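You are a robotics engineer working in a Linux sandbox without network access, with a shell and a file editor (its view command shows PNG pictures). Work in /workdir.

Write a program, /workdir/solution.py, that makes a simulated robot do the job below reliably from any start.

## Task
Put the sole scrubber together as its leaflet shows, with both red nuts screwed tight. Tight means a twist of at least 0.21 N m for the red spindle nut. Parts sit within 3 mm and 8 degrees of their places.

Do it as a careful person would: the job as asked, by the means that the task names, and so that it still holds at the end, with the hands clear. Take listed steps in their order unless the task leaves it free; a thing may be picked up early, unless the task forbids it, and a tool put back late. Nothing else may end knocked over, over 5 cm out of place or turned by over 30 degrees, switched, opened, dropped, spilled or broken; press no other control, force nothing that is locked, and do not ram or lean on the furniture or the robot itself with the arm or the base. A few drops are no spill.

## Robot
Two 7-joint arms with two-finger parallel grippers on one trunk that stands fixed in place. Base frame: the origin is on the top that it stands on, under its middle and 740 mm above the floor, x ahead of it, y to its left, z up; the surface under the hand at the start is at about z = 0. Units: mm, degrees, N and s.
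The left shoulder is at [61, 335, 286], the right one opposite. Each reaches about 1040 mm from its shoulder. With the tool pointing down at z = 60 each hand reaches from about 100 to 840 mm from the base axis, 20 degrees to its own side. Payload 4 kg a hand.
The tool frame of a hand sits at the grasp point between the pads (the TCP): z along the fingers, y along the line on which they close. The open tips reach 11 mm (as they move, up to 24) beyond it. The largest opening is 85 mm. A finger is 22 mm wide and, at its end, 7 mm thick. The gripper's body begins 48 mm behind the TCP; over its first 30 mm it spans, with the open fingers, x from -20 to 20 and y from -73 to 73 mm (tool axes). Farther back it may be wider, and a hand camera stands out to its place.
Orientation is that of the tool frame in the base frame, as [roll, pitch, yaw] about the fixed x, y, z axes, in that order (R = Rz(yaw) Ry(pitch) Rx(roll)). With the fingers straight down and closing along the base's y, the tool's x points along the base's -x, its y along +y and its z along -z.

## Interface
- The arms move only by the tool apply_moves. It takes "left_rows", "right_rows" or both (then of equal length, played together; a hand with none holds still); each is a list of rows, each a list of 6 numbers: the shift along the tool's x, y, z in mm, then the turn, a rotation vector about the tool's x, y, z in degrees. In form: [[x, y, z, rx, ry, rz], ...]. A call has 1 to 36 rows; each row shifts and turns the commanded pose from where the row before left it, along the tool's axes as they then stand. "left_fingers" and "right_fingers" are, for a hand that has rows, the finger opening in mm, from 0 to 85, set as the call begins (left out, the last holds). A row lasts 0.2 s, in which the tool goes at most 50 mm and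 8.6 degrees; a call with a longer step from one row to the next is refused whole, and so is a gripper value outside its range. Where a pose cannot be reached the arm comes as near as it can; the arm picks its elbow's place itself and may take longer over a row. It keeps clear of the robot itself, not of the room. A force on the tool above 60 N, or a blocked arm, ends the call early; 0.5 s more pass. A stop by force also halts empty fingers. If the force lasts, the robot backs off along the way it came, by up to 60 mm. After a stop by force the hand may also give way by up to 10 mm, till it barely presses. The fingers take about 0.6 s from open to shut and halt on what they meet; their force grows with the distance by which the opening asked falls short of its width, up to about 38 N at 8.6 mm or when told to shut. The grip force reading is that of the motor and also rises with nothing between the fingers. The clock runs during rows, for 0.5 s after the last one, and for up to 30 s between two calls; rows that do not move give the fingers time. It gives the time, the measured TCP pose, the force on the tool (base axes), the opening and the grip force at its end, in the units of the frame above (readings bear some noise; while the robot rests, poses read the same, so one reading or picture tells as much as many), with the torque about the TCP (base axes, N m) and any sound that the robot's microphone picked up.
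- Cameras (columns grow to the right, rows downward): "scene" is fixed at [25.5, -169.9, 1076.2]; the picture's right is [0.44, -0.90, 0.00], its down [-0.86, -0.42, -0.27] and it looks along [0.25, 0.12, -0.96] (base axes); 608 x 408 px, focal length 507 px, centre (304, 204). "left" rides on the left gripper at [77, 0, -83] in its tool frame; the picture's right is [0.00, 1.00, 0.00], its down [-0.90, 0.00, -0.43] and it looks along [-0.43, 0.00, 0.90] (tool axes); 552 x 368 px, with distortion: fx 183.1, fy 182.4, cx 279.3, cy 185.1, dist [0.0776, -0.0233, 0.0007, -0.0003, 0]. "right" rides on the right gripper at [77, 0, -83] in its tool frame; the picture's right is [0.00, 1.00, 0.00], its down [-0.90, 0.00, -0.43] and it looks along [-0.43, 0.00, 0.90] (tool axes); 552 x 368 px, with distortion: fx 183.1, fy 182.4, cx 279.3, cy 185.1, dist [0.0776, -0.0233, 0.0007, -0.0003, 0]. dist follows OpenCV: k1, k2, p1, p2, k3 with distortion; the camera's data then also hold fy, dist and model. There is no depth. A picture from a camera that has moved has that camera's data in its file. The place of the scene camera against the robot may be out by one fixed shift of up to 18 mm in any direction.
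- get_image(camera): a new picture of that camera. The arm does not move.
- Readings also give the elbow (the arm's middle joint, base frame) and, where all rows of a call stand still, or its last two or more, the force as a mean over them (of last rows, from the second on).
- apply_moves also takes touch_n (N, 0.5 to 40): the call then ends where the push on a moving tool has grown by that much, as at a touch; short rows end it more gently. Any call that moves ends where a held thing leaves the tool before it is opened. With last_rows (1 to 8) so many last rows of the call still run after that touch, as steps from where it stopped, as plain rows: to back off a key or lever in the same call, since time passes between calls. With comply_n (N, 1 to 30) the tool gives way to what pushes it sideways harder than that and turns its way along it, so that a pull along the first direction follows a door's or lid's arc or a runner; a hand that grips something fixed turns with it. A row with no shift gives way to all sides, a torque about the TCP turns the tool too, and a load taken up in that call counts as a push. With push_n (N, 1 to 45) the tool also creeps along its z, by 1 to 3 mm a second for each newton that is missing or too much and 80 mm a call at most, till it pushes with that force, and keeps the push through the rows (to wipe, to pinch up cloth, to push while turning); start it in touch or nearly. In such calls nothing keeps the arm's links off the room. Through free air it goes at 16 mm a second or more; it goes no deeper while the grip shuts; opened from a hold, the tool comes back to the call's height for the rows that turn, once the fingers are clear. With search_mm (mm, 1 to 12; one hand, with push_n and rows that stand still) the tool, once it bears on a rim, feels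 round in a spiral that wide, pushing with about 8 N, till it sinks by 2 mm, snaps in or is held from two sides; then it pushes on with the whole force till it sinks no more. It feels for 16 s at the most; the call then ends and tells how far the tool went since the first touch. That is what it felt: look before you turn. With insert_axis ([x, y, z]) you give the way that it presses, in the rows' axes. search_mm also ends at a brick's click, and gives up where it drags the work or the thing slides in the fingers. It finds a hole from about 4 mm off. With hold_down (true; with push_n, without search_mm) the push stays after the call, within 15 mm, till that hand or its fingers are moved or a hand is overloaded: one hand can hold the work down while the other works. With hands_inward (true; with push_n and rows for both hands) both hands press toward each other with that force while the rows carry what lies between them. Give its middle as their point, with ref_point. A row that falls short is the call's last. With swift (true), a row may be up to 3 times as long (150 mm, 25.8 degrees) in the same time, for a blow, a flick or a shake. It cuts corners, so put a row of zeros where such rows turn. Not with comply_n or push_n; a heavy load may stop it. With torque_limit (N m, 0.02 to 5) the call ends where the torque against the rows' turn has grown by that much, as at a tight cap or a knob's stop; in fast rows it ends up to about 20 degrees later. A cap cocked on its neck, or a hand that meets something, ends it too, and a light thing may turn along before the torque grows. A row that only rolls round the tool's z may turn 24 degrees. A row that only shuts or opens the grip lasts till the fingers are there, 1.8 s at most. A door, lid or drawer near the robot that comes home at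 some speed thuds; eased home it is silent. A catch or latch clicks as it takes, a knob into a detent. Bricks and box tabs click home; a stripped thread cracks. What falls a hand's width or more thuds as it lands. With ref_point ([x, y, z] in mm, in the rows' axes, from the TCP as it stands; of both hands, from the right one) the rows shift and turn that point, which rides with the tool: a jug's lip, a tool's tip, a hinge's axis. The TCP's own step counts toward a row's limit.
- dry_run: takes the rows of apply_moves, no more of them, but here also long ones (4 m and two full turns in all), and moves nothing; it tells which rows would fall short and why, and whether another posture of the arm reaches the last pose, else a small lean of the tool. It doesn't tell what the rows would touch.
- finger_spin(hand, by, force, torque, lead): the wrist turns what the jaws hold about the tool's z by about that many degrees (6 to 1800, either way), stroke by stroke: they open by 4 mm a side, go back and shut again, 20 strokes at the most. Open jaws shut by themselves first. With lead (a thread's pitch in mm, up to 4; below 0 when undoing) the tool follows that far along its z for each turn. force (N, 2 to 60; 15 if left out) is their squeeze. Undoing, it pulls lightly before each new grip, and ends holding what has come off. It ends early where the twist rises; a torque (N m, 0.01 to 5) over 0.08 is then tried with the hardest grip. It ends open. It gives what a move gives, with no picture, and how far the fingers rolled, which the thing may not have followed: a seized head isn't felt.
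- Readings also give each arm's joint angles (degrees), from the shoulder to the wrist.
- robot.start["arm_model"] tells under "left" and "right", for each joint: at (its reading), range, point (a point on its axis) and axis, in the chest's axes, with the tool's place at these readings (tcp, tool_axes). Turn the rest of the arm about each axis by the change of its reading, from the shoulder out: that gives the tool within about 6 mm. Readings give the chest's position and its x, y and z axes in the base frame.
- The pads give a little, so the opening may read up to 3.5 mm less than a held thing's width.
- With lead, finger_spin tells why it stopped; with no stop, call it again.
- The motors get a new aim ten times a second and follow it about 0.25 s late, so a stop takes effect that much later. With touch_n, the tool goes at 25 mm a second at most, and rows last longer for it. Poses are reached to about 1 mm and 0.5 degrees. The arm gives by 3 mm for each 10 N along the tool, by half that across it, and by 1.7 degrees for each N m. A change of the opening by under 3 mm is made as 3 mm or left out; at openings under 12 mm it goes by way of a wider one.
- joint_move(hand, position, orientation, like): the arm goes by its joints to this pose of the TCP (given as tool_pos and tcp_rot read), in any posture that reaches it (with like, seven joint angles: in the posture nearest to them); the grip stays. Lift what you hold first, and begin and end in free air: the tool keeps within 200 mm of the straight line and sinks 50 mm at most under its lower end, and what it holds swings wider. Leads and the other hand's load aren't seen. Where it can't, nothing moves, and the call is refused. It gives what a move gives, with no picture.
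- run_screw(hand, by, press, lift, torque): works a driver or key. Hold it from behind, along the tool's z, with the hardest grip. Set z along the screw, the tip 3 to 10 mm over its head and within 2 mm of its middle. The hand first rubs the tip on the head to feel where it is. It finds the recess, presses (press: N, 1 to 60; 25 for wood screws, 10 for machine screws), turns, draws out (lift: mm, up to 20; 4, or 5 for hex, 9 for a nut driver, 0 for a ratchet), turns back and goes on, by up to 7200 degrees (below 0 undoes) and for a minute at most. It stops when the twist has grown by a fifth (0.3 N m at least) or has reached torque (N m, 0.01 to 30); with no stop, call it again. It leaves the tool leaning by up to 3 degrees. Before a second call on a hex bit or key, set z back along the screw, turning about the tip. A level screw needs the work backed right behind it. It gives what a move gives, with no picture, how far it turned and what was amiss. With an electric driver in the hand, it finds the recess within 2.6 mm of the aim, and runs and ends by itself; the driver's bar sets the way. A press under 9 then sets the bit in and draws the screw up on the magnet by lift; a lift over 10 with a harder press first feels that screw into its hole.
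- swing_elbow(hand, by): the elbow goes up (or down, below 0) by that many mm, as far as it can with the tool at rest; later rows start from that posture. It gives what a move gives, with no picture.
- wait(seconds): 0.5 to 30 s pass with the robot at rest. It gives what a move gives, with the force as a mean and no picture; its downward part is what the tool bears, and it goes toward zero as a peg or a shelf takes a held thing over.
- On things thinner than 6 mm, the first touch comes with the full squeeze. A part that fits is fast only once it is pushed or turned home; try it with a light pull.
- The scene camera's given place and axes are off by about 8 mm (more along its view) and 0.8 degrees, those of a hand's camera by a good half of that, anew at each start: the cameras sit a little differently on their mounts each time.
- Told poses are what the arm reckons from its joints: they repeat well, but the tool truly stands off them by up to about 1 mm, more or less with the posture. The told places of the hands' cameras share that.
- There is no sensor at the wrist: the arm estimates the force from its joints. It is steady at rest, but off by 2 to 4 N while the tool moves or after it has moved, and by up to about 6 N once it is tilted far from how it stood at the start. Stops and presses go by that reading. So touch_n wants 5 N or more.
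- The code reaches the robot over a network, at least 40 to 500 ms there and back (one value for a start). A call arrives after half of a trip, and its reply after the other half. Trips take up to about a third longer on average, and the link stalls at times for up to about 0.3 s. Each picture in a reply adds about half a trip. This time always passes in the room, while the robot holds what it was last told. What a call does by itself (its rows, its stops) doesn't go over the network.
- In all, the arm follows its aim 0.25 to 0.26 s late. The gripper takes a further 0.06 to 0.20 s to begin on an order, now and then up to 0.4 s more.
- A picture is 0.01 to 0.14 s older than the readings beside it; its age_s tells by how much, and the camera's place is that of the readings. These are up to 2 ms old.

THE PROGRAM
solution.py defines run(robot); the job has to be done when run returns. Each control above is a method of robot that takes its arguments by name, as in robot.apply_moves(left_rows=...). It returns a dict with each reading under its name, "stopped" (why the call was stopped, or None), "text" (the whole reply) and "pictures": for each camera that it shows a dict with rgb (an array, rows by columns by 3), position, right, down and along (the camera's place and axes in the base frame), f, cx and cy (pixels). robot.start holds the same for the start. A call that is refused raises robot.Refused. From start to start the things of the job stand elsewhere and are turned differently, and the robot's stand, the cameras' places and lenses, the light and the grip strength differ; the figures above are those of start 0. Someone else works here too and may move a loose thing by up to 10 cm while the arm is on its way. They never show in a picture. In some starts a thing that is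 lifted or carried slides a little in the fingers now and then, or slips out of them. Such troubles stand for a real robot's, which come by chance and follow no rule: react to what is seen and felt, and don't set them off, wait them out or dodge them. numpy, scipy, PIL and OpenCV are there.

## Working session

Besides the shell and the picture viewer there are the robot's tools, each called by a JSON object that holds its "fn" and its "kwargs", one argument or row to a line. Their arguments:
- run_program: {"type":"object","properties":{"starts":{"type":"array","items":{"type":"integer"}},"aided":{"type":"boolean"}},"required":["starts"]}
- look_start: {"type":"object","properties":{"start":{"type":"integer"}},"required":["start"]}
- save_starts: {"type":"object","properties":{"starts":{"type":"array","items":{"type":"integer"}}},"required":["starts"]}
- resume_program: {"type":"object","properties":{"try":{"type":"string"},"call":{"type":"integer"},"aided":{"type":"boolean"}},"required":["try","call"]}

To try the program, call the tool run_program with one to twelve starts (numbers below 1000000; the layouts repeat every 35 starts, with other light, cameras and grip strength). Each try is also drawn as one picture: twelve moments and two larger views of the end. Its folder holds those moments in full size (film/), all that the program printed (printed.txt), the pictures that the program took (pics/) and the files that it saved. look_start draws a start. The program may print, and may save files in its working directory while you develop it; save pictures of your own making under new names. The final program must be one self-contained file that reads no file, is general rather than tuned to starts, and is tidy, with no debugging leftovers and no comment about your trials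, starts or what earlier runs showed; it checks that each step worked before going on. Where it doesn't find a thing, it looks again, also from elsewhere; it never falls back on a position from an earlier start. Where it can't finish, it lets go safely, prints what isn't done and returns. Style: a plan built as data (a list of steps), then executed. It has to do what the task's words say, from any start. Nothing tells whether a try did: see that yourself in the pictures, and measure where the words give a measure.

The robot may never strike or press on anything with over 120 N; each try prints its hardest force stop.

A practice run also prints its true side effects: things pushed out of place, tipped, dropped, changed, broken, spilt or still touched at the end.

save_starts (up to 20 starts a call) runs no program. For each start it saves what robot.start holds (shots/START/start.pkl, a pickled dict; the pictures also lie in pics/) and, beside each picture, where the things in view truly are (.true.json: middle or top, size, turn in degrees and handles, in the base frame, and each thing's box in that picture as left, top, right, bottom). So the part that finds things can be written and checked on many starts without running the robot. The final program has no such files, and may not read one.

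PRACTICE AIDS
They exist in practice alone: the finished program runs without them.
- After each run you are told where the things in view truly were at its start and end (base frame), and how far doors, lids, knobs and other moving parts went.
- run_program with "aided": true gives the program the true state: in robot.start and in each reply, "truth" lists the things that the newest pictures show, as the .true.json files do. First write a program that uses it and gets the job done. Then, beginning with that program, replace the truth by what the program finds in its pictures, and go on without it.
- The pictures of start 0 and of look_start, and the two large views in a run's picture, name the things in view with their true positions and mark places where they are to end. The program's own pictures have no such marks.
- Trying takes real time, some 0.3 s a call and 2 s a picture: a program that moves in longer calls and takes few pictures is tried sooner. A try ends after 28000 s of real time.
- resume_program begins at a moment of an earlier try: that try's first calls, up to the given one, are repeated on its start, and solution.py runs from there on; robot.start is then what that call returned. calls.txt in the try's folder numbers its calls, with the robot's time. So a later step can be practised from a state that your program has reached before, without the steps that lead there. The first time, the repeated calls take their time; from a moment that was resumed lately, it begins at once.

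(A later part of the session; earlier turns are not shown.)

{"fn": "run_program", "kwargs": {
  "starts": [1,2,4,7,8,10,11,13,14,17,18,19],
  "aided": true
}}

```text
start 1: the program crashed; ended at 832 s after 378 calls; force stops 0; side effects: none; picture: runs/020_start1/film.png
truly, at the start (base frame, mm): black brush ring middle [411.0, 341.0, 9.0], turned -156.0 degrees; blue brush ring middle [520.0, 284.0, 9.0], turned -128.0 degrees; white brush ring middle [274.0, 167.0, 9.0], turned 42.0 degrees; flange middle [273.0, -83.0, 5.0], turned -71.0 degrees; splash guard middle [394.0, 219.0, 31.0], turned -46.0 degrees; black brush ring middle [597.0, -358.0, 9.0], turned -10.0 degrees; blue brush ring middle [357.0, -282.0, 9.0], turned -172.0 degrees; white brush ring middle [402.0, -403.0, 9.0], turned 93.0 degrees; flange middle [174.0, -130.0, 5.0], turned -111.0 degrees; flange middle [215.0, -14.0, 5.0], turned 107.0 degrees; splash guard middle [204.0, -239.0, 31.0], turned -101.0 degrees; flat sole brush middle [455.0, -278.0, 16.0], turned 152.0 degrees; red spindle nut middle [322.0, 247.0, 7.0], turned 178.0 degrees; red spindle nut middle [312.0, -358.0, 7.0], turned 71.0 degrees; scrubber leaflet middle [627.0, -25.0, 133.0], turned -89.0 degrees; worn stud middle [412.0, 420.0, 133.0], turned -90.0 degrees
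truly, at the end (base frame, mm): black brush ring middle [428.0, 60.0, 74.0], turned -92.0 degrees; blue brush ring middle [428.0, -100.0, 92.0], turned -90.0 degrees; white brush ring middle [428.0, -100.0, 110.0], turned 0.0 degrees; flange middle [428.0, 60.0, 61.0], turned 0.0 degrees; flange middle [428.0, -100.0, 124.0], turned 90.0 degrees; splash guard middle [439.0, 240.0, 31.0], turned -90.0 degrees; black brush ring middle [428.0, -100.0, 74.0], turned 89.0 degrees; blue brush ring middle [428.0, 60.0, 92.0], turned 180.0 degrees; white brush ring middle [428.0, 60.0, 110.0], turned -180.0 degrees; flange middle [428.0, 60.0, 124.0], turned 89.0 degrees; splash guard middle [204.0, -239.0, 31.0], turned -101.0 degrees; flat sole brush middle [427.0, -20.0, 66.0], turned 90.0 degrees; red spindle nut middle [322.0, 247.0, 7.0], turned 178.0 degrees; red spindle nut middle [312.0, -358.0, 7.0], turned 71.0 degrees; worn stud middle [412.0, 420.0, 133.0], turned -90.0 degrees; worn stud middle [360.0, 420.0, 133.0], turned -90.0 degrees
Traceback (most recent call last):
  File "solution.py", line 1485, in run
    if robot.start['clock']<1: return _run(REC)
                                      ~~~~^^^^^
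  File "solution.py", line 1386, in run
    trouble = job.attempt(*step)
  File "solution.py", line 1409, in g
    try: r=f(*a,**k)
           ~^^^^^^^^
  File "solution.py", line 1375, in attempt
    self.recover()
    ~~~~~~~~~~~~^^
  File "solution.py", line 1409, in g
    try: r=f(*a,**k)
           ~^^^^^^^^
  File "solution.py", line 1368, in recover
    self.set_down(hand)
    ~~~~~~~~~~~~~^^^^^^
  File "solution.py", line 1409, in g
    try: r=f(*a,**k)
           ~^^^^^^^^
  File "solution.py", line 1274, in set_down
    part.pose, part.tries = pose, part.tries * part.ready
                                  ~~~~~~~~~~~^~~~~~~~~~~~
TypeError: can't multiply sequence by non-int of type 'numpy.bool'

start 2: the program crashed; ended at 846 s after 350 calls; force stops 0; side effects: none; picture: runs/020_start2/film.png
truly, at the start (base frame, mm): black brush ring middle [117.0, 142.0, 9.0], turned 104.0 degrees; blue brush ring middle [326.0, 242.0, 9.0], turned -3.0 degrees; white brush ring middle [434.0, 320.0, 9.0], turned 105.0 degrees; flange middle [216.0, 59.0, 5.0], turned -108.0 degrees; flange middle [92.0, 47.0, 5.0], turned 37.0 degrees; splash guard middle [290.0, 368.0, 31.0], turned -2.0 degrees; black brush ring middle [413.0, -267.0, 9.0], turned 55.0 degrees; blue brush ring middle [356.0, -163.0, 9.0], turned 13.0 degrees; white brush ring middle [222.0, -188.0, 9.0], turned 164.0 degrees; flange middle [435.0, -166.0, 5.0], turned 92.0 degrees; flange middle [256.0, -325.0, 5.0], turned -77.0 degrees; splash guard middle [141.0, -61.0, 31.0], turned 140.0 degrees; flat sole brush middle [247.0, -96.0, 16.0], turned 77.0 degrees; red spindle nut middle [188.0, 144.0, 7.0], turned 41.0 degrees; red spindle nut middle [562.0, -257.0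, 7.0], turned -156.0 degrees; scrubber leaflet middle [570.0, 28.0, 133.0], turned -91.0 degrees
truly, at the end (base frame, mm): black brush ring middle [378.0, -50.0, 74.0], turned 89.0 degrees; blue brush ring middle [378.0, -50.0, 92.0], turned 4.0 degrees; white brush ring middle [378.0, 110.0, 110.0], turned 90.0 degrees; flange middle [280.0, -240.0, 5.0], turned -150.0 degrees; splash guard middle [290.0, 368.0, 31.0], turned -2.0 degrees; black brush ring middle [378.0, 110.0, 74.0], turned 90.0 degrees; blue brush ring middle [378.0, 110.0, 92.0], turned 90.0 degrees; white brush ring middle [378.0, -50.0, 110.0], turned -178.0 degrees; flange middle [435.0, -166.0, 5.0], turned 92.0 degrees; splash guard middle [141.0, -61.0, 31.0], turned 140.0 degrees; flat sole brush middle [377.0, 30.0, 70.0], turned 90.0 degrees; red spindle nut middle [188.0, 144.0, 7.0], turned 41.0 degrees; red spindle nut middle [562.0, -257.0, 7.0], turned -156.0 degrees; scrubber leaflet middle [570.0, 28.0, 133.0], turned -91.0 degrees
Traceback (most recent call last):
  File "solution.py", line 1485, in run
    if robot.start['clock']<1: return _run(REC)
                                      ~~~~^^^^^
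  File "solution.py", line 1386, in run
    trouble = job.attempt(*step)
  File "solution.py", line 1409, in g
    try: r=f(*a,**k)
           ~^^^^^^^^
  File "solution.py", line 1375, in attempt
    self.recover()
    ~~~~~~~~~~~~^^
  File "solution.py", line 1409, in g
    try: r=f(*a,**k)
           ~^^^^^^^^
  File "solution.py", line 1368, in recover
    self.set_down(hand)
    ~~~~~~~~~~~~~^^^^^^
  File "solution.py", line 1409, in g
    try: r=f(*a,**k)
           ~^^^^^^^^
  File "solution.py", line 1274, in set_down
    part.pose, part.tries = pose, part.tries * part.ready
                                  ~~~~~~~~~~~^~~~~~~~~~~~
TypeError: can't multiply sequence by non-int of type 'numpy.bool'

start 4: the program ran to its end; ended at 1279 s after 409 calls; force stops 0; side effects: none; picture: runs/020_start4/film.png
truly, at the start (base frame, mm): black brush ring middle [135.0, 185.0, 9.0], turned 12.0 degrees; blue brush ring middle [456.0, 372.0, 9.0], turned 5.0 degrees; white brush ring middle [244.0, 78.0, 9.0], turned 165.0 degrees; flange middle [308.0, 277.0, 5.0], turned -149.0 degrees; flange middle [507.0, 249.0, 5.0], turned -102.0 degrees; splash guard middle [113.0, 14.0, 31.0], turned -82.0 degrees; black brush ring middle [538.0, -295.0, 9.0], turned 47.0 degrees; blue brush ring middle [295.0, -215.0, 9.0], turned 122.0 degrees; white brush ring middle [479.0, -401.0, 9.0], turned -27.0 degrees; flange middle [305.0, -358.0, 5.0], turned -25.0 degrees; flange middle [171.0, -213.0, 5.0], turned 42.0 degrees; splash guard middle [299.0, -107.0, 31.0], turned 106.0 degrees; flat sole brush middle [209.0, -91.0, 16.0], turned 2.0 degrees; red spindle nut middle [164.0, 60.0, 7.0], turned -179.0 degrees; red spindle nut middle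 [181.0, -326.0, 7.0], turned -130.0 degrees; scrubber leaflet middle [631.0, -2.0, 133.0], turned -90.0 degrees
truly, at the end (base frame, mm): black brush ring middle [428.0, 60.0, 74.0], turned -1.0 degrees; blue brush ring middle [428.0, 60.0, 92.0], turned -90.0 degrees; white brush ring middle [428.0, -100.0, 110.0], turned 91.0 degrees; flange middle [428.0, -100.0, 123.0], turned -180.0 degrees; splash guard middle [428.0, 115.0, 81.0], turned -90.0 degrees; black brush ring middle [428.0, -100.0, 74.0], turned 90.0 degrees; blue brush ring middle [428.0, -100.0, 92.0], turned 179.0 degrees; white brush ring middle [428.0, 60.0, 110.0], turned -1.0 degrees; flange middle [428.0, 60.0, 123.0], turned 0.0 degrees; splash guard middle [428.0, -156.0, 81.0], turned 90.0 degrees; flat sole brush middle [425.0, -20.0, 70.0], turned 90.0 degrees; red spindle nut middle [428.0, -100.0, 135.0], turned 94.0 degrees; red spindle nut middle [428.0, 60.0, 135.0], turned 162.0 degrees
The sole scrubber is put together and both nuts are tight.

start 7: the program crashed; ended at 877 s after 387 calls; force stops 0; side effects: none; picture: runs/020_start7/film.png
truly, at the start (base frame, mm): black brush ring middle [567.0, 179.0, 9.0], turned -83.0 degrees; blue brush ring middle [359.0, 210.0, 9.0], turned -108.0 degrees; white brush ring middle [450.0, 164.0, 9.0], turned -82.0 degrees; flange middle [464.0, 290.0, 5.0], turned 86.0 degrees; flange middle [237.0, 182.0, 5.0], turned 101.0 degrees; splash guard middle [356.0, 83.0, 31.0], turned 139.0 degrees; black brush ring middle [535.0, -417.0, 9.0], turned 43.0 degrees; blue brush ring middle [213.0, -306.0, 9.0], turned 0.0 degrees; white brush ring middle [253.0, -54.0, 9.0], turned 8.0 degrees;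 flange middle [188.0, -214.0, 5.0], turned 39.0 degrees; flange middle [150.0, -139.0, 5.0], turned -170.0 degrees; splash guard middle [348.0, -375.0, 31.0], turned 8.0 degrees; flat sole brush middle [211.0, 59.0, 16.0], turned 78.0 degrees; red spindle nut middle [175.0, 154.0, 7.0], turned -30.0 degrees; red spindle nut middle [276.0, -448.0, 7.0], turned -50.0 degrees; worn stud middle [412.0, 320.0, 133.0], turned -90.0 degrees
truly, at the end (base frame, mm): black brush ring middle [428.0, -40.0, 74.0], turned 90.0 degrees; blue brush ring middle [428.0, -40.0, 92.0], turned -90.0 degrees; white brush ring middle [428.0, -40.0, 110.0], turned 0.0 degrees; flange middle [428.0, -40.0, 124.0], turned 90.0 degrees; splash guard middle [320.0, 151.0, 31.0], turned 180.0 degrees; flange middle [428.0, -40.0, 61.0], turned 90.0 degrees; splash guard middle [428.0, -255.0, 81.0], turned 90.0 degrees; red spindle nut middle [175.0, 154.0, 7.0], turned -30.0 degrees; red spindle nut middle [276.0, -448.0, 7.0], turned -50.0 degrees; worn stud middle [360.0, 320.0, 133.0], turned -90.0 degrees; scrap tray middle [251.0, 330.0, 15.0], turned -90.0 degrees; worn stud middle [412.0, 320.0, 133.0], turned -90.0 degrees; stud middle [352.0, 380.0, 136.0], turned -90.0 degrees; worn stud middle [414.0, 380.0, 133.0], turned -90.0 degrees; stud middle [226.0, 460.0, 26.0], turned -90.0 degrees; stud middle [276.0, 510.0, 26.0], turned -90.0 degrees
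Traceback (most recent call last):
  File "solution.py", line 1485, in run
    if robot.start['clock']<1: return _run(REC)
                                      ~~~~^^^^^
  File "solution.py", line 1386, in run
    trouble = job.attempt(*step)
  File "solution.py", line 1409, in g
    try: r=f(*a,**k)
           ~^^^^^^^^
  File "solution.py", line 1375, in attempt
    self.recover()
    ~~~~~~~~~~~~^^
  File "solution.py", line 1409, in g
    try: r=f(*a,**k)
           ~^^^^^^^^
  File "solution.py", line 1368, in recover
    self.set_down(hand)
    ~~~~~~~~~~~~~^^^^^^
  File "solution.py", line 1409, in g
    try: r=f(*a,**k)
           ~^^^^^^^^
  File "solution.py", line 1274, in set_down
    part.pose, part.tries = pose, part.tries * part.ready
                                  ~~~~~~~~~~~^~~~~~~~~~~~
TypeError: can't multiply sequence by non-int of type 'numpy.bool'

start 8: the program ran to its end; ended at 1360 s after 496 calls; force stops 0; side effects: none; picture: runs/020_start8/film.png
truly, at the start (base frame, mm): black brush ring middle [281.0, 151.0, 9.0], turned -160.0 degrees; blue brush ring middle [417.0, 260.0, 9.0], turned -51.0 degrees; white brush ring middle [142.0, 73.0, 9.0], turned -106.0 degrees; flange middle [194.0, -247.0, 5.0], turned 165.0 degrees; flange middle [205.0, -173.0, 5.0], turned 116.0 degrees; splash guard middle [424.0, 76.0, 31.0], turned 61.0 degrees; black brush ring middle [423.0, -408.0, 9.0], turned -23.0 degrees; blue brush ring middle [183.0, -350.0, 9.0], turned -55.0 degrees; white brush ring middle [527.0, -447.0, 9.0], turned -40.0 degrees; flange middle [276.0, -324.0, 5.0], turned 137.0 degrees; flange middle [85.0, -484.0, 5.0], turned -160.0 degrees; splash guard middle [306.0, -432.0, 31.0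], turned -7.0 degrees; flat sole brush middle [199.0, -57.0, 16.0], turned -26.0 degrees; red spindle nut middle [311.0, 53.0, 7.0], turned -170.0 degrees; scrubber leaflet middle [582.0, -170.0, 133.0], turned -90.0 degrees; worn stud middle [362.0, 270.0, 133.0], turned -90.0 degrees
truly, at the end (base frame, mm): black brush ring middle [378.0, -250.0, 74.0], turned 88.0 degrees; blue brush ring middle [378.0, -90.0, 92.0], turned -91.0 degrees; white brush ring middle [378.0, -90.0, 110.0], turned -180.0 degrees; splash guard middle [378.0, -305.0, 81.0], turned 90.0 degrees; black brush ring middle [378.0, -90.0, 74.0], turned 0.0 degrees; blue brush ring middle [378.0, -250.0, 92.0], turned 2.0 degrees; white brush ring middle [378.0, -250.0, 110.0], turned 0.0 degrees; flange middle [378.0, -250.0, 123.0], turned 90.0 degrees; flange middle [378.0, -90.0, 124.0], turned -90.0 degrees; splash guard middle [378.0, -35.0, 81.0], turned 90.0 degrees; flat sole brush middle [378.0, -170.0, 66.0], turned 90.0 degrees; red spindle nut middle [378.0, -250.0, 135.0], turned 95.0 degrees; red spindle nut middle [79.0, -409.0, 7.0], turned 29.0 degrees
Stopped, as the arm can't go down there. Not done: [('mount', 'nut', 1), ('tighten', 'nut', 1)]

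start 10: the program crashed; ended at 375 s after 172 calls; force stops 0; side effects: none; picture: runs/020_start10/film.png
truly, at the start (base frame, mm): black brush ring middle [159.0, 289.0, 9.0], turned -149.0 degrees; blue brush ring middle [386.0, 194.0, 9.0], turned 97.0 degrees; white brush ring middle [447.0, 297.0, 9.0], turned 62.0 degrees; flange middle [274.0, 13.0, 5.0], turned -59.0 degrees; flange middle [178.0, 70.0, 5.0], turned 61.0 degrees; splash guard middle [625.0, 269.0, 31.0], turned -96.0 degrees; black brush ring middle [623.0, -275.0, 9.0], turned 53.0 degrees; blue brush ring middle [419.0, -247.0, 9.0], turned 130.0 degrees; white brush ring middle [587.0, -431.0, 9.0], turned -124.0 degrees; flange middle [300.0, -195.0, 5.0], turned -115.0 degrees; flange middle [237.0, -333.0, 5.0], turned 158.0 degrees; splash guard middle [423.0, -369.0, 31.0], turned 7.0 degrees; flat sole brush middle [188.0, -217.0, 16.0], turned 63.0 degrees; red spindle nut middle [300.0, 138.0, 7.0], turned 169.0 degrees; red spindle nut middle [232.0, -72.0, 7.0], turned -117.0 degrees; scrubber leaflet middle [627.0, 3.0, 133.0], turned -93.0 degrees
truly, at the end (base frame, mm): black brush ring middle [200.0, 241.0, 9.0], turned -89.0 degrees; blue brush ring middle [386.0, 194.0, 9.0], turned 97.0 degrees; white brush ring middle [447.0, 297.0, 9.0], turned 62.0 degrees; flange middle [428.0, 60.0, 61.0], turned 0.0 degrees; flange middle [178.0, 70.0, 5.0], turned 61.0 degrees; splash guard middle [625.0, 269.0, 31.0], turned -96.0 degrees; black brush ring middle [428.0, -100.0, 74.0], turned -180.0 degrees; blue brush ring middle [419.0, -247.0, 9.0], turned 130.0 degrees; white brush ring middle [587.0, -431.0, 9.0], turned -124.0 degrees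; flange middle [427.0, -100.0, 61.0], turned -90.0 degrees; flange middle [237.0, -333.0, 5.0], turned 158.0 degrees; splash guard middle [423.0, -369.0, 31.0], turned 7.0 degrees; flat sole brush middle [427.0, -20.0, 70.0], turned 90.0 degrees; red spindle nut middle [300.0, 138.0, 7.0], turned 169.0 degrees; red spindle nut middle [232.0, -72.0, 7.0], turned -117.0 degrees; scrap tray middle [251.0, 430.0, 15.0], turned -90.0 degrees
Traceback (most recent call last):
  File "solution.py", line 1485, in run
    if robot.start['clock']<1: return _run(REC)
                                      ~~~~^^^^^
  File "solution.py", line 1386, in run
    trouble = job.attempt(*step)
  File "solution.py", line 1409, in g
    try: r=f(*a,**k)
           ~^^^^^^^^
  File "solution.py", line 1375, in attempt
    self.recover()
    ~~~~~~~~~~~~^^
  File "solution.py", line 1409, in g
    try: r=f(*a,**k)
           ~^^^^^^^^
  File "solution.py", line 1368, in recover
    self.set_down(hand)
    ~~~~~~~~~~~~~^^^^^^
  File "solution.py", line 1409, in g
    try: r=f(*a,**k)
           ~^^^^^^^^
  File "solution.py", line 1274, in set_down
    part.pose, part.tries = pose, part.tries * part.ready
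                                  ~~~~~~~~~~~^~~~~~~~~~~~
TypeError: can't multiply sequence by non-int of type 'numpy.bool'

start 11: the program ran to its end; ended at 1309 s after 422 calls; force stops 0; side effects: none; picture: runs/020_start11/film.png
truly, at the start (base frame, mm): black brush ring middle [180.0, 190.0, 9.0], turned -99.0 degrees; blue brush ring middle [572.0, 261.0, 9.0], turned 61.0 degrees; white brush ring middle [301.0, 280.0, 9.0], turned 105.0 degrees; flange middle [219.0, 49.0, 5.0], turned -36.0 degrees; flange middle [291.0, 128.0, 5.0], turned 20.0 degrees; splash guard middle [377.0, 204.0, 31.0], turned 23.0 degrees; black brush ring middle [151.0, -65.0, 9.0], turned -177.0 degrees; blue brush ring middle [439.0, -405.0, 9.0], turned -8.0 degrees; white brush ring middle [217.0, -249.0, 9.0], turned 106.0 degrees; flange middle [475.0, -221.0, 5.0], turned 170.0 degrees; flange middle [410.0, -292.0, 5.0], turned -166.0 degrees; splash guard middle [315.0, -256.0, 31.0], turned -28.0 degrees; flat sole brush middle [297.0, -31.0, 16.0], turned -92.0 degrees; red spindle nut middle [441.0, 364.0, 7.0], turned -65.0 degrees; red spindle nut middle [291.0, -118.0, 7.0], turned 64.0 degrees; worn stud middle [412.0, 420.0, 133.0], turned -90.0 degrees
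truly, at the end (base frame, mm): black brush ring middle [428.0, -100.0, 74.0], turned 179.0 degrees; blue brush ring middle [428.0, -100.0, 92.0], turned 91.0 degrees; white brush ring middle [428.0, -100.0, 110.0], turned 89.0 degrees; flange middle [428.0, -100.0, 123.0], turned 0.0 degrees; splash guard middle [428.0, -155.0, 81.0], turned -90.0 degrees; black brush ring middle [428.0, 60.0, 74.0], turned -90.0 degrees; blue brush ring middle [428.0, 60.0, 92.0], turned 90.0 degrees; white brush ring middle [428.0, 60.0, 110.0], turned 180.0 degrees; flange middle [428.0, 60.0, 123.0], turned -90.0 degrees; splash guard middle [428.0, 115.0, 81.0], turned -90.0 degrees; flat sole brush middle [428.0, -20.0, 66.0], turned -90.0 degrees; red spindle nut middle [428.0, 60.0, 135.0], turned 12.0 degrees; red spindle nut middle [428.0, -100.0, 135.0], turned 25.0 degrees
The sole scrubber is put together and both nuts are tight.

start 13: the program crashed; ended at 692 s after 313 calls; force stops 0; side effects: none; picture: runs/020_start13/film.png
truly, at the start (base frame, mm): black brush ring middle [350.0, 289.0, 9.0], turned 81.0 degrees; blue brush ring middle [565.0, 309.0, 9.0], turned 158.0 degrees; white brush ring middle [400.0, 395.0, 9.0], turned 102.0 degrees; flange middle [293.0, 363.0, 5.0], turned -27.0 degrees; flange middle [273.0, 266.0, 5.0], turned 90.0 degrees; splash guard middle [449.0, 259.0, 31.0], turned 6.0 degrees; black brush ring middle [452.0, -183.0, 9.0], turned -108.0 degrees; blue brush ring middle [461.0, -336.0, 9.0], turned 68.0 degrees; white brush ring middle [278.0, -236.0, 9.0], turned -40.0 degrees; flange middle [372.0, -205.0, 5.0], turned -166.0 degrees; flange middle [218.0, -123.0, 5.0], turned 168.0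 degrees; splash guard middle [235.0, -6.0, 31.0], turned 116.0 degrees; flat sole brush middle [258.0, 145.0, 16.0], turned 68.0 degrees; red spindle nut middle [159.0, 331.0, 7.0], turned 143.0 degrees; red spindle nut middle [195.0, -217.0, 7.0], turned -123.0 degrees; worn stud middle [412.0, 470.0, 133.0], turned -90.0 degrees
truly, at the end (base frame, mm): black brush ring middle [428.0, 110.0, 74.0], turned 90.0 degrees; blue brush ring middle [428.0, 109.0, 92.0], turned 180.0 degrees; white brush ring middle [428.0, 110.0, 110.0], turned -90.0 degrees; flange middle [320.0, 280.0, 5.0], turned -30.0 degrees; flange middle [428.0, -50.0, 124.0], turned 90.0 degrees; splash guard middle [449.0, 259.0, 31.0], turned 6.0 degrees; white brush ring middle [428.0, -50.0, 110.0], turned 3.0 degrees; splash guard middle [235.0, -6.0, 31.0], turned 116.0 degrees; flat sole brush middle [427.0, 30.0, 66.0], turned 90.0 degrees; red spindle nut middle [159.0, 331.0, 7.0], turned 143.0 degrees; red spindle nut middle [195.0, -217.0, 7.0], turned -123.0 degrees; scrap tray middle [251.0, 480.0, 15.0], turned -90.0 degrees; worn stud middle [360.0, 470.0, 133.0], turned -90.0 degrees; worn stud middle [412.0, 470.0, 133.0], turned -90.0 degrees; stud middle [352.0, 530.0, 136.0], turned -90.0 degrees; worn stud middle [414.0, 530.0, 133.0], turned -90.0 degrees
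Traceback (most recent call last):
  File "solution.py", line 1485, in run
    if robot.start['clock']<1: return _run(REC)
                                      ~~~~^^^^^
  File "solution.py", line 1386, in run
    trouble = job.attempt(*step)
  File "solution.py", line 1409, in g
    try: r=f(*a,**k)
           ~^^^^^^^^
  File "solution.py", line 1375, in attempt
    self.recover()
    ~~~~~~~~~~~~^^
  File "solution.py", line 1409, in g
    try: r=f(*a,**k)
           ~^^^^^^^^
  File "solution.py", line 1368, in recover
    self.set_down(hand)
    ~~~~~~~~~~~~~^^^^^^
  File "solution.py", line 1409, in g
    try: r=f(*a,**k)
           ~^^^^^^^^
  File "solution.py", line 1274, in set_down
    part.pose, part.tries = pose, part.tries * part.ready
                                  ~~~~~~~~~~~^~~~~~~~~~~~
TypeError: can't multiply sequence by non-int of type 'numpy.bool'

start 14: the program ran to its end; ended at 1502 s after 459 calls; force stops 0; side effects: none; picture: runs/020_start14/film.png
truly, at the start (base frame, mm): black brush ring middle [274.0, -55.0, 9.0], turned 91.0 degrees; blue brush ring middle [466.0, 212.0, 9.0], turned -60.0 degrees; white brush ring middle [410.0, 298.0, 9.0], turned 170.0 degrees; flange middle [162.0, 170.0, 5.0], turned -154.0 degrees; flange middle [186.0, 265.0, 5.0], turned 133.0 degrees; splash guard middle [348.0, 174.0, 31.0], turned -153.0 degrees; black brush ring middle [391.0, -401.0, 9.0], turned -125.0 degrees; blue brush ring middle [442.0, -302.0, 9.0], turned -1.0 degrees; white brush ring middle [290.0, -141.0, 9.0], turned -83.0 degrees; flange middle [169.0, -23.0, 5.0], turned -111.0 degrees; flange middle [217.0, -374.0, 5.0], turned -4.0 degrees; splash guard middle [323.0, -233.0, 31.0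], turned -171.0 degrees; flat sole brush middle [140.0, -149.0, 16.0], turned -153.0 degrees; red spindle nut middle [263.0, 32.0, 7.0], turned -40.0 degrees; red spindle nut middle [191.0, -240.0, 7.0], turned -54.0 degrees; scrubber leaflet middle [634.0, 1.0, 133.0], turned -90.0 degrees
truly, at the end (base frame, mm): black brush ring middle [428.0, -100.0, 74.0], turned 89.0 degrees; blue brush ring middle [428.0, 59.0, 92.0], turned -91.0 degrees; white brush ring middle [428.0, 60.0, 110.0], turned 180.0 degrees; flange middle [428.0, -100.0, 123.0], turned 90.0 degrees; splash guard middle [432.0, -156.0, 85.0], turned -90.0 degrees; black brush ring middle [428.0, 60.0, 74.0], turned -90.0 degrees; blue brush ring middle [428.0, -100.0, 92.0], turned 0.0 degrees; white brush ring middle [428.0, -100.0, 110.0], turned -90.0 degrees; flange middle [428.0, 59.0, 123.0], turned 0.0 degrees; splash guard middle [428.0, 115.0, 81.0], turned -90.0 degrees; flat sole brush middle [428.0, -20.0, 66.0], turned -90.0 degrees; red spindle nut middle [428.0, 60.0, 135.0], turned -74.0 degrees; red spindle nut middle [428.0, -100.0, 135.0], turned -60.0 degrees
The sole scrubber is put together and both nuts are tight.

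start 17: the program crashed; ended at 696 s after 308 calls; force stops 0; side effects: none; picture: runs/020_start17/film.png
truly, at the start (base frame, mm): black brush ring middle [282.0, 141.0, 9.0], turned 102.0 degrees; blue brush ring middle [410.0, 156.0, 9.0], turned 101.0 degrees; white brush ring middle [327.0, 276.0, 9.0], turned -17.0 degrees; flange middle [220.0, 245.0, 5.0], turned 146.0 degrees; flange middle [191.0, 82.0, 5.0], turned -139.0 degrees; splash guard middle [579.0, 198.0, 31.0], turned 43.0 degrees; black brush ring middle [540.0, -362.0, 9.0], turned 109.0 degrees; blue brush ring middle [376.0, -377.0, 9.0], turned 49.0 degrees; white brush ring middle [268.0, -302.0, 9.0], turned -140.0 degrees; flange middle [265.0, -455.0, 5.0], turned 131.0 degrees; flange middle [384.0, -277.0, 5.0], turned -143.0 degrees; splash guard middle [134.0, -237.0, 31.0], turned 119.0 degrees; flat sole brush middle [224.0, -133.0, 16.0], turned -5.0 degrees; red spindle nut middle [160.0, -45.0, 7.0], turned 99.0 degrees; red spindle nut middle [49.0, -218.0, 7.0], turned -162.0 degrees; scrubber leaflet middle [582.0, -70.0, 133.0], turned -90.0 degrees
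truly, at the end (base frame, mm): blue brush ring middle [378.0, -150.0, 92.0], turned 91.0 degrees; white brush ring middle [378.0, 10.0, 110.0], turned -91.0 degrees; splash guard middle [579.0, 198.0, 31.0], turned 43.0 degrees; blue brush ring middle [378.0, 9.0, 92.0], turned -90.0 degrees; white brush ring middle [378.0, -150.0, 110.0], turned -90.0 degrees; flange middle [321.0, -440.0, 5.0], turned 150.0 degrees; flange middle [318.0, -272.0, 5.0], turned -150.0 degrees; splash guard middle [134.0, -237.0, 31.0], turned 119.0 degrees; flat sole brush middle [378.0, -70.0, 66.0], turned 90.0 degrees; red spindle nut middle [160.0, -45.0, 7.0], turned 99.0 degrees; red spindle nut middle [49.0, -218.0, 7.0], turned -162.0 degrees; scrubber leaflet middle [582.0, -70.0, 133.0], turned -90.0 degrees
Traceback (most recent call last):
  File "solution.py", line 1485, in run
    if robot.start['clock']<1: return _run(REC)
                                      ~~~~^^^^^
  File "solution.py", line 1386, in run
    trouble = job.attempt(*step)
  File "solution.py", line 1409, in g
    try: r=f(*a,**k)
           ~^^^^^^^^
  File "solution.py", line 1375, in attempt
    self.recover()
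    ~~~~~~~~~~~~^^
  File "solution.py", line 1409, in g
    try: r=f(*a,**k)
           ~^^^^^^^^
  File "solution.py", line 1368, in recover
    self.set_down(hand)
    ~~~~~~~~~~~~~^^^^^^
  File "solution.py", line 1409, in g
    try: r=f(*a,**k)
           ~^^^^^^^^
  File "solution.py", line 1274, in set_down
    part.pose, part.tries = pose, part.tries * part.ready
                                  ~~~~~~~~~~~^~~~~~~~~~~~
TypeError: can't multiply sequence by non-int of type 'numpy.bool'

start 18: the program crashed; ended at 923 s after 441 calls; force stops 0; side effects: none; picture: runs/020_start18/film.png
truly, at the start (base frame, mm): black brush ring middle [274.0, 168.0, 9.0], turned 36.0 degrees; blue brush ring middle [373.0, 263.0, 9.0], turned -64.0 degrees; white brush ring middle [619.0, 219.0, 9.0], turned -47.0 degrees; flange middle [228.0, -37.0, 5.0], turned -25.0 degrees; flange middle [169.0, 165.0, 5.0], turned -112.0 degrees; splash guard middle [144.0, 242.0, 31.0], turned -63.0 degrees; black brush ring middle [415.0, -321.0, 9.0], turned 46.0 degrees; blue brush ring middle [572.0, -430.0, 9.0], turned 21.0 degrees; white brush ring middle [318.0, -269.0, 9.0], turned 124.0 degrees; flange middle [218.0, -257.0, 5.0], turned 64.0 degrees; flange middle [379.0, -462.0, 5.0], turned -96.0 degrees; splash guard middle [195.0, -452.0, 31.0], turned 82.0 degrees; flat sole brush middle [126.0, -220.0, 16.0], turned 174.0 degrees; red spindle nut middle [143.0, 28.0, 7.0], turned -123.0 degrees; red spindle nut middle [214.0, -384.0, 7.0], turned 158.0 degrees; scrubber leaflet middle [582.0, -70.0, 133.0], turned -90.0 degrees
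truly, at the end (base frame, mm): black brush ring middle [378.0, -150.0, 74.0], turned -1.0 degrees; blue brush ring middle [378.0, 10.0, 92.0], turned -90.0 degrees; white brush ring middle [378.0, 10.0, 110.0], turned -89.0 degrees; flange middle [378.0, 10.0, 124.0], turned 1.0 degrees; splash guard middle [144.0, 242.0, 31.0], turned -63.0 degrees; black brush ring middle [378.0, 10.0, 74.0], turned 89.0 degrees; blue brush ring middle [378.0, -150.0, 92.0], turned 90.0 degrees; white brush ring middle [378.0, -150.0, 110.0], turned 180.0 degrees; flange middle [379.0, -150.0, 124.0], turned -90.0 degrees; splash guard middle [361.0, -399.0, 31.0], turned 90.0 degrees; flat sole brush middle [378.0, -71.0, 66.0], turned 90.0 degrees; red spindle nut middle [143.0, 28.0, 7.0], turned -123.0 degrees; red spindle nut middle [214.0, -384.0, 7.0], turned 158.0 degrees; scrubber leaflet middle [582.0, -70.0, 133.0], turned -90.0 degrees
Traceback (most recent call last):
  File "solution.py", line 1485, in run
    if robot.start['clock']<1: return _run(REC)
                                      ~~~~^^^^^
  File "solution.py", line 1386, in run
    trouble = job.attempt(*step)
  File "solution.py", line 1409, in g
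    try: r=f(*a,**k)
           ~^^^^^^^^
  File "solution.py", line 1375, in attempt
    self.recover()
    ~~~~~~~~~~~~^^
  File "solution.py", line 1409, in g
    try: r=f(*a,**k)
           ~^^^^^^^^
  File "solution.py", line 1368, in recover
    self.set_down(hand)
    ~~~~~~~~~~~~~^^^^^^
  File "solution.py", line 1409, in g
    try: r=f(*a,**k)
           ~^^^^^^^^
  File "solution.py", line 1274, in set_down
    part.pose, part.tries = pose, part.tries * part.ready
                                  ~~~~~~~~~~~^~~~~~~~~~~~
TypeError: can't multiply sequence by non-int of type 'numpy.bool'

start 19: the program crashed; ended at 674 s after 292 calls; force stops 0; side effects: none; picture: runs/020_start19/film.png
truly, at the start (base frame, mm): black brush ring middle [261.0, 130.0, 9.0], turned 8.0 degrees; blue brush ring middle [471.0, 85.0, 9.0], turned 174.0 degrees; white brush ring middle [489.0, 177.0, 9.0], turned 51.0 degrees; flange middle [126.0, -54.0, 5.0], turned -6.0 degrees; flange middle [259.0, 29.0, 5.0], turned -159.0 degrees; splash guard middle [288.0, -169.0, 31.0], turned -23.0 degrees; black brush ring middle [534.0, -475.0, 9.0], turned -26.0 degrees; blue brush ring middle [437.0, -454.0, 9.0], turned -20.0 degrees; white brush ring middle [123.0, -194.0, 9.0], turned -44.0 degrees; flange middle [388.0, -337.0, 5.0], turned -75.0 degrees; flange middle [321.0, -432.0, 5.0], turned -88.0 degrees; splash guard middle [132.0, -414.0, 31.0], turned -96.0 degrees; flat sole brush middle [103.0, 131.0, 16.0], turned -13.0 degrees; red spindle nut middle [306.0, -78.0, 7.0], turned 118.0 degrees; red spindle nut middle [474.0, -372.0, 7.0], turned 131.0 degrees; scrubber leaflet middle [619.0, -150.0, 133.0], turned -90.0 degrees
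truly, at the end (base frame, mm): black brush ring middle [428.0, -40.0, 74.0], turned 1.0 degrees; blue brush ring middle [428.0, -40.0, 92.0], turned 90.0 degrees; white brush ring middle [428.0, -200.0, 110.0], turned 0.0 degrees; splash guard middle [288.0, -169.0, 31.0], turned -23.0 degrees; black brush ring middle [428.0, -200.0, 74.0], turned -1.0 degrees; blue brush ring middle [428.0, -200.0, 92.0], turned 0.0 degrees; white brush ring middle [428.0, -40.0, 110.0], turned 0.0 degrees; flange middle [200.0, -80.0, 5.0], turned 0.0 degrees; flange middle [321.0, -432.0, 5.0], turned -88.0 degrees; splash guard middle [132.0, -414.0, 31.0], turned -96.0 degrees; flat sole brush middle [429.0, -120.0, 66.0], turned -90.0 degrees; red spindle nut middle [306.0, -78.0, 7.0], turned 118.0 degrees; red spindle nut middle [474.0, -372.0, 7.0], turned 131.0 degrees; scrap tray middle [251.0, 330.0, 15.0], turned -90.0 degrees; scrubber leaflet middle [619.0, -150.0, 133.0], turned -90.0 degrees; worn stud middle [360.0, 320.0, 133.0], turned -90.0 degrees
Traceback (most recent call last):
  File "solution.py", line 1485, in run
    if robot.start['clock']<1: return _run(REC)
                                      ~~~~^^^^^
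  File "solution.py", line 1386, in run
    trouble = job.attempt(*step)
  File "solution.py", line 1409, in g
    try: r=f(*a,**k)
           ~^^^^^^^^
  File "solution.py", line 1375, in attempt
    self.recover()
    ~~~~~~~~~~~~^^
  File "solution.py", line 1409, in g
    try: r=f(*a,**k)
           ~^^^^^^^^
  File "solution.py", line 1368, in recover
    self.set_down(hand)
    ~~~~~~~~~~~~~^^^^^^
  File "solution.py", line 1409, in g
    try: r=f(*a,**k)
           ~^^^^^^^^
  File "solution.py", line 1274, in set_down
    part.pose, part.tries = pose, part.tries * part.ready
                                  ~~~~~~~~~~~^~~~~~~~~~~~
TypeError: can't multiply sequence by non-int of type 'numpy.bool'
```

```bash
cd /workdir; for s in 1 2 4 7 8 10 11 13 14 17 18 19; do echo "#### $s"; grep -E "SETBACK|STOP|REFUSED|search|found|update|set_down" runs/020_start$s/log.txt | grep -v "touch\|rose to\|twist" | cut -c1-200 | head -14; done; python dev/slides.py $(cd runs; ls -d 020_*) | cut -c1-170
```

```text
#### 1
update changed [('flange', array([ 174., -129.])), ('flange', array([215., -14.])), ('brush', array([ 454., -277.])), ('black ring', array([412., 341.])), ('black ring', array([ 596., -358.])), ('blue
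!! #68 t=173.5 SETBACK in pick: a part has been moved
!! #372 t=812.8 SETBACK in insert: the part does not go into its seat
#373 set_down
    self.set_down(hand)
  File "solution.py", line 1274, in set_down
#### 2
update changed [('flange', array([216.,  59.])), ('flange', array([92., 48.])), ('brush', array([ 222., -111.])), ('black ring', array([118., 143.])), ('black ring', array([ 412., -267.])), ('blue rin
!! #70 t=177.6 SETBACK in pick: a part has been moved
#113 t=281.6 apply_moves STOP stopped in row 1 (right hand): the held thing left the tool; the commanded pose is now the measured one []
!! #113 t=281.6 SETBACK in pick: the flange has slipped out of the fingers
#113 search flange [214.6  59.3  36. ]
update changed [('flange', array([215.,  59.])), ('flange', array([92., 48.])), ('brush', array([ 222., -111.])), ('black ring', array([118., 143.])), ('black ring', array([ 412., -267.])), ('blue rin
#125  found (array([215.43,  58.77,   0.  ]), array([0., 0., 1.])) truth ([215.0, 59.0, 5.0], -111.0, 0)
update changed [('flange', array([92., 48.])), ('brush', array([246., -99.])), ('black ring', array([118., 143.])), ('black ring', array([ 412., -267.])), ('blue ring', array([326., 241.])), ('blue ri
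!! #156 t=400.9 SETBACK in pick: a part has been moved
!! #343 t=819.6 SETBACK in insert: the flange has shifted in the fingers
#343 set_down
    self.set_down(hand)
  File "solution.py", line 1274, in set_down
#### 4
#### 7
update changed [('flange', array([464., 291.])), ('brush', array([212.,  59.])), ('black ring', array([ 534., -417.])), ('black ring', array([568., 179.])), ('blue ring', array([359., 210.])), ('blue 
!! #109 t=248.1 SETBACK in pick: a part has been moved
update changed [('flange', array([464., 291.])), ('black ring', array([568., 179.])), ('blue ring', array([359., 210.])), ('blue ring', array([ 213., -306.])), ('white ring', array([450., 164.])), ('w
!! #160 t=370.1 SETBACK in pick: a part has been moved
update changed [('flange', array([464., 291.])), ('white ring', array([450., 164.])), ('flange', array([238., 182.])), ('guard', array([365.,  93.])), ('guard', array([ 348., -375.])), ('nut', array([
!! #247 t=573.2 SETBACK in pick: a part has been moved
!! #325 t=739.8 SETBACK in take: the fingers did not close well on the guard
!! #381 t=857.0 SETBACK in insert: the guard has shifted in the fingers
#382 set_down
    self.set_down(hand)
  File "solution.py", line 1274, in set_down
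#### 8
#140 t=343.2 apply_moves STOP stopped in row 2 (right hand): the held thing left the tool; the commanded pose is now the measured one []
!! #140 t=343.2 SETBACK in pick: the black ring has slipped out of the fingers
#140 search black ring [281.9 152.2 114. ]
update changed [('flange', array([ 277., -324.])), ('black ring', array([280., 150.])), ('black ring', array([ 424., -408.])), ('blue ring', array([417., 260.])), ('blue ring', array([ 184., -350.])),
#154  found (array([279.63, 149.83,   0.  ]), array([0., 0., 1.])) truth ([280.0, 150.0, 9.0], 177.0, 0)
!! #314 t=770.8 SETBACK in route: there is no free way for the arm
#328 t=799.9 apply_moves STOP stopped in row 2 (right hand): the held thing left the tool; the commanded pose is now the measured one []
!! #328 t=799.9 SETBACK in pick: the flange has slipped out of the fingers
#328 search flange [  85.3 -486.6  101.9]
update changed [('flange', array([  91., -484.])), ('guard', array([423.,  76.])), ('guard', array([ 307., -432.])), ('nut', array([311.,  53.])), ('nut', array([  81., -409.]))]
#337  found (array([  90.81, -483.71,    0.  ]), array([0., 0., 1.])) truth ([91.0, -483.0, 5.0], -159.0, 0)
!! #444 t=1261.1 SETBACK in take: the fingers did not close well on the nut
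!! #457 t=1285.8 SETBACK in take: the fingers did not close well on the nut
!! #470 t=1310.8 SETBACK in take: the fingers did not close well on the nut
#### 10
!! #166 t=358.0 SETBACK in insert: the black ring has shifted in the fingers
#167 set_down
    self.set_down(hand)
  File "solution.py", line 1274, in set_down
#### 11
#### 13
update changed [('flange', array([294., 364.])), ('guard', array([235.,  -6.])), ('guard', array([447., 279.])), ('nut', array([ 195., -217.])), ('nut', array([160., 331.]))]
!! #286 t=626.7 SETBACK in pick: a part has been moved
!! #308 t=678.3 SETBACK in insert: the flange has shifted in the fingers
#308 set_down
    self.set_down(hand)
  File "solution.py", line 1274, in set_down
#### 14
#453 t=1400.8 finger_spin STOP it turns too hard, or the strokes slip, at about 0.37 N m []
#### 17
!! #280 t=623.9 SETBACK in take: the fingers did not close well on the flange
!! #303 t=681.4 SETBACK in insert: the flange has shifted in the fingers
#303 set_down
    self.set_down(hand)
  File "solution.py", line 1274, in set_down
#### 18
update changed [('flange', array([ 377., -463.])), ('flange', array([227., -37.])), ('brush', array([ 107., -198.])), ('black ring', array([275., 167.])), ('black ring', array([ 414., -322.])), ('blue
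!! #67 t=160.1 SETBACK in pick: a part has been moved
#105 t=241.8 joint_move STOP stopped (right hand): the held thing left the tool; the commanded pose is now the measured one ['heard: thud']
!! #105 t=241.8 SETBACK in travel: the flange has slipped out of the fingers
#105 search flange [211.3 147.5 180.6]
update changed [('flange', array([ 377., -463.])), ('flange', array([227., -37.])), ('brush', array([ 107., -198.])), ('black ring', array([275., 167.])), ('black ring', array([ 414., -322.])), ('blue
#119  found (array([203.67, 174.82,   0.  ]), array([0., 0., 1.])) truth ([204.0, 176.0, 5.0], 120.0, 180)
update changed [('flange', array([ 377., -463.])), ('flange', array([227., -37.])), ('brush', array([ 125., -218.])), ('black ring', array([275., 167.])), ('black ring', array([ 414., -322.])), ('blue
!! #152 t=357.0 SETBACK in pick: a part has been moved
!! #435 t=905.3 SETBACK in insert: the part does not go into its seat
#436 set_down
    self.set_down(hand)
  File "solution.py", line 1274, in set_down
#### 19
#88 search flange [260.47  28.32   0.  ]
update changed [('flange', array([207.,  50.])), ('flange', array([ 388., -337.])), ('brush', array([105., 131.])), ('black ring', array([263., 129.])), ('black ring', array([ 534., -475.])), ('blue r
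#99  found (array([206.8 ,  50.13,   0.  ]), array([0., 0., 1.])) truth ([205.0, 51.0, 5.0], -158.0, 0)
!! #99 t=234.4 SETBACK in pick: the flange was not seen where it lay
!! #286 t=654.6 SETBACK in insert: the flange has shifted in the fingers
#286 set_down
    self.set_down(hand)
  File "solution.py", line 1274, in set_down
##### 020_start1
322 apply_moves left splash guard slid [-0.52 -0.29  5.1 ] since 314 tilt 0 z 133.2 
##### 020_start10
##### 020_start11
##### 020_start13
225 joint_move left white brush ring slid [0.02 0.11 6.2 ] since 220 tilt 2 z 204.2 
##### 020_start14
##### 020_start17
##### 020_start18
105 joint_move right flange LOST at [211.3 147.5 180.6] picked 100 [([228.0, -37.0, 5.0], 0), ([204.0, 176.0, 5.0], 180), ([378.0, -150.0, 61.0], 0), ([379.0, -462.0, 5.0
169 joint_move left flat sole brush slid [ 0.3  -0.84  3.2 ] since 164 tilt 0 z 217.2 
193 joint_move right black brush ring slid [-0.09  0.78  4.6 ] since 188 tilt 0 z 203.9 
##### 020_start19
##### 020_start2
300 joint_move left white brush ring slid [ 0.22 -0.59  2.4 ] since 295 tilt 2 z 203.2 
##### 020_start4
##### 020_start7
##### 020_start8
140 apply_moves right black brush ring LOST at [281.9 152.2 114. ] picked 136 [([280.0, 150.0, 9.0], 0), ([423.0, -408.0, 9.0], 0)]
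220 apply_moves left blue brush ring slid [-0.68  0.54  2.2 ] since 211 tilt 0 z 111.1 stopped in row 36 (left hand): the force on the tool changed
328 apply_moves right flange LOST at [  85.3 -486.6  101.9] picked 324 [([378.0, -90.0, 61.0], 0), ([378.0, -250.0, 61.0], 0), ([378.0, -250.0, 124.0], 0), ([91.0, -483.0
```

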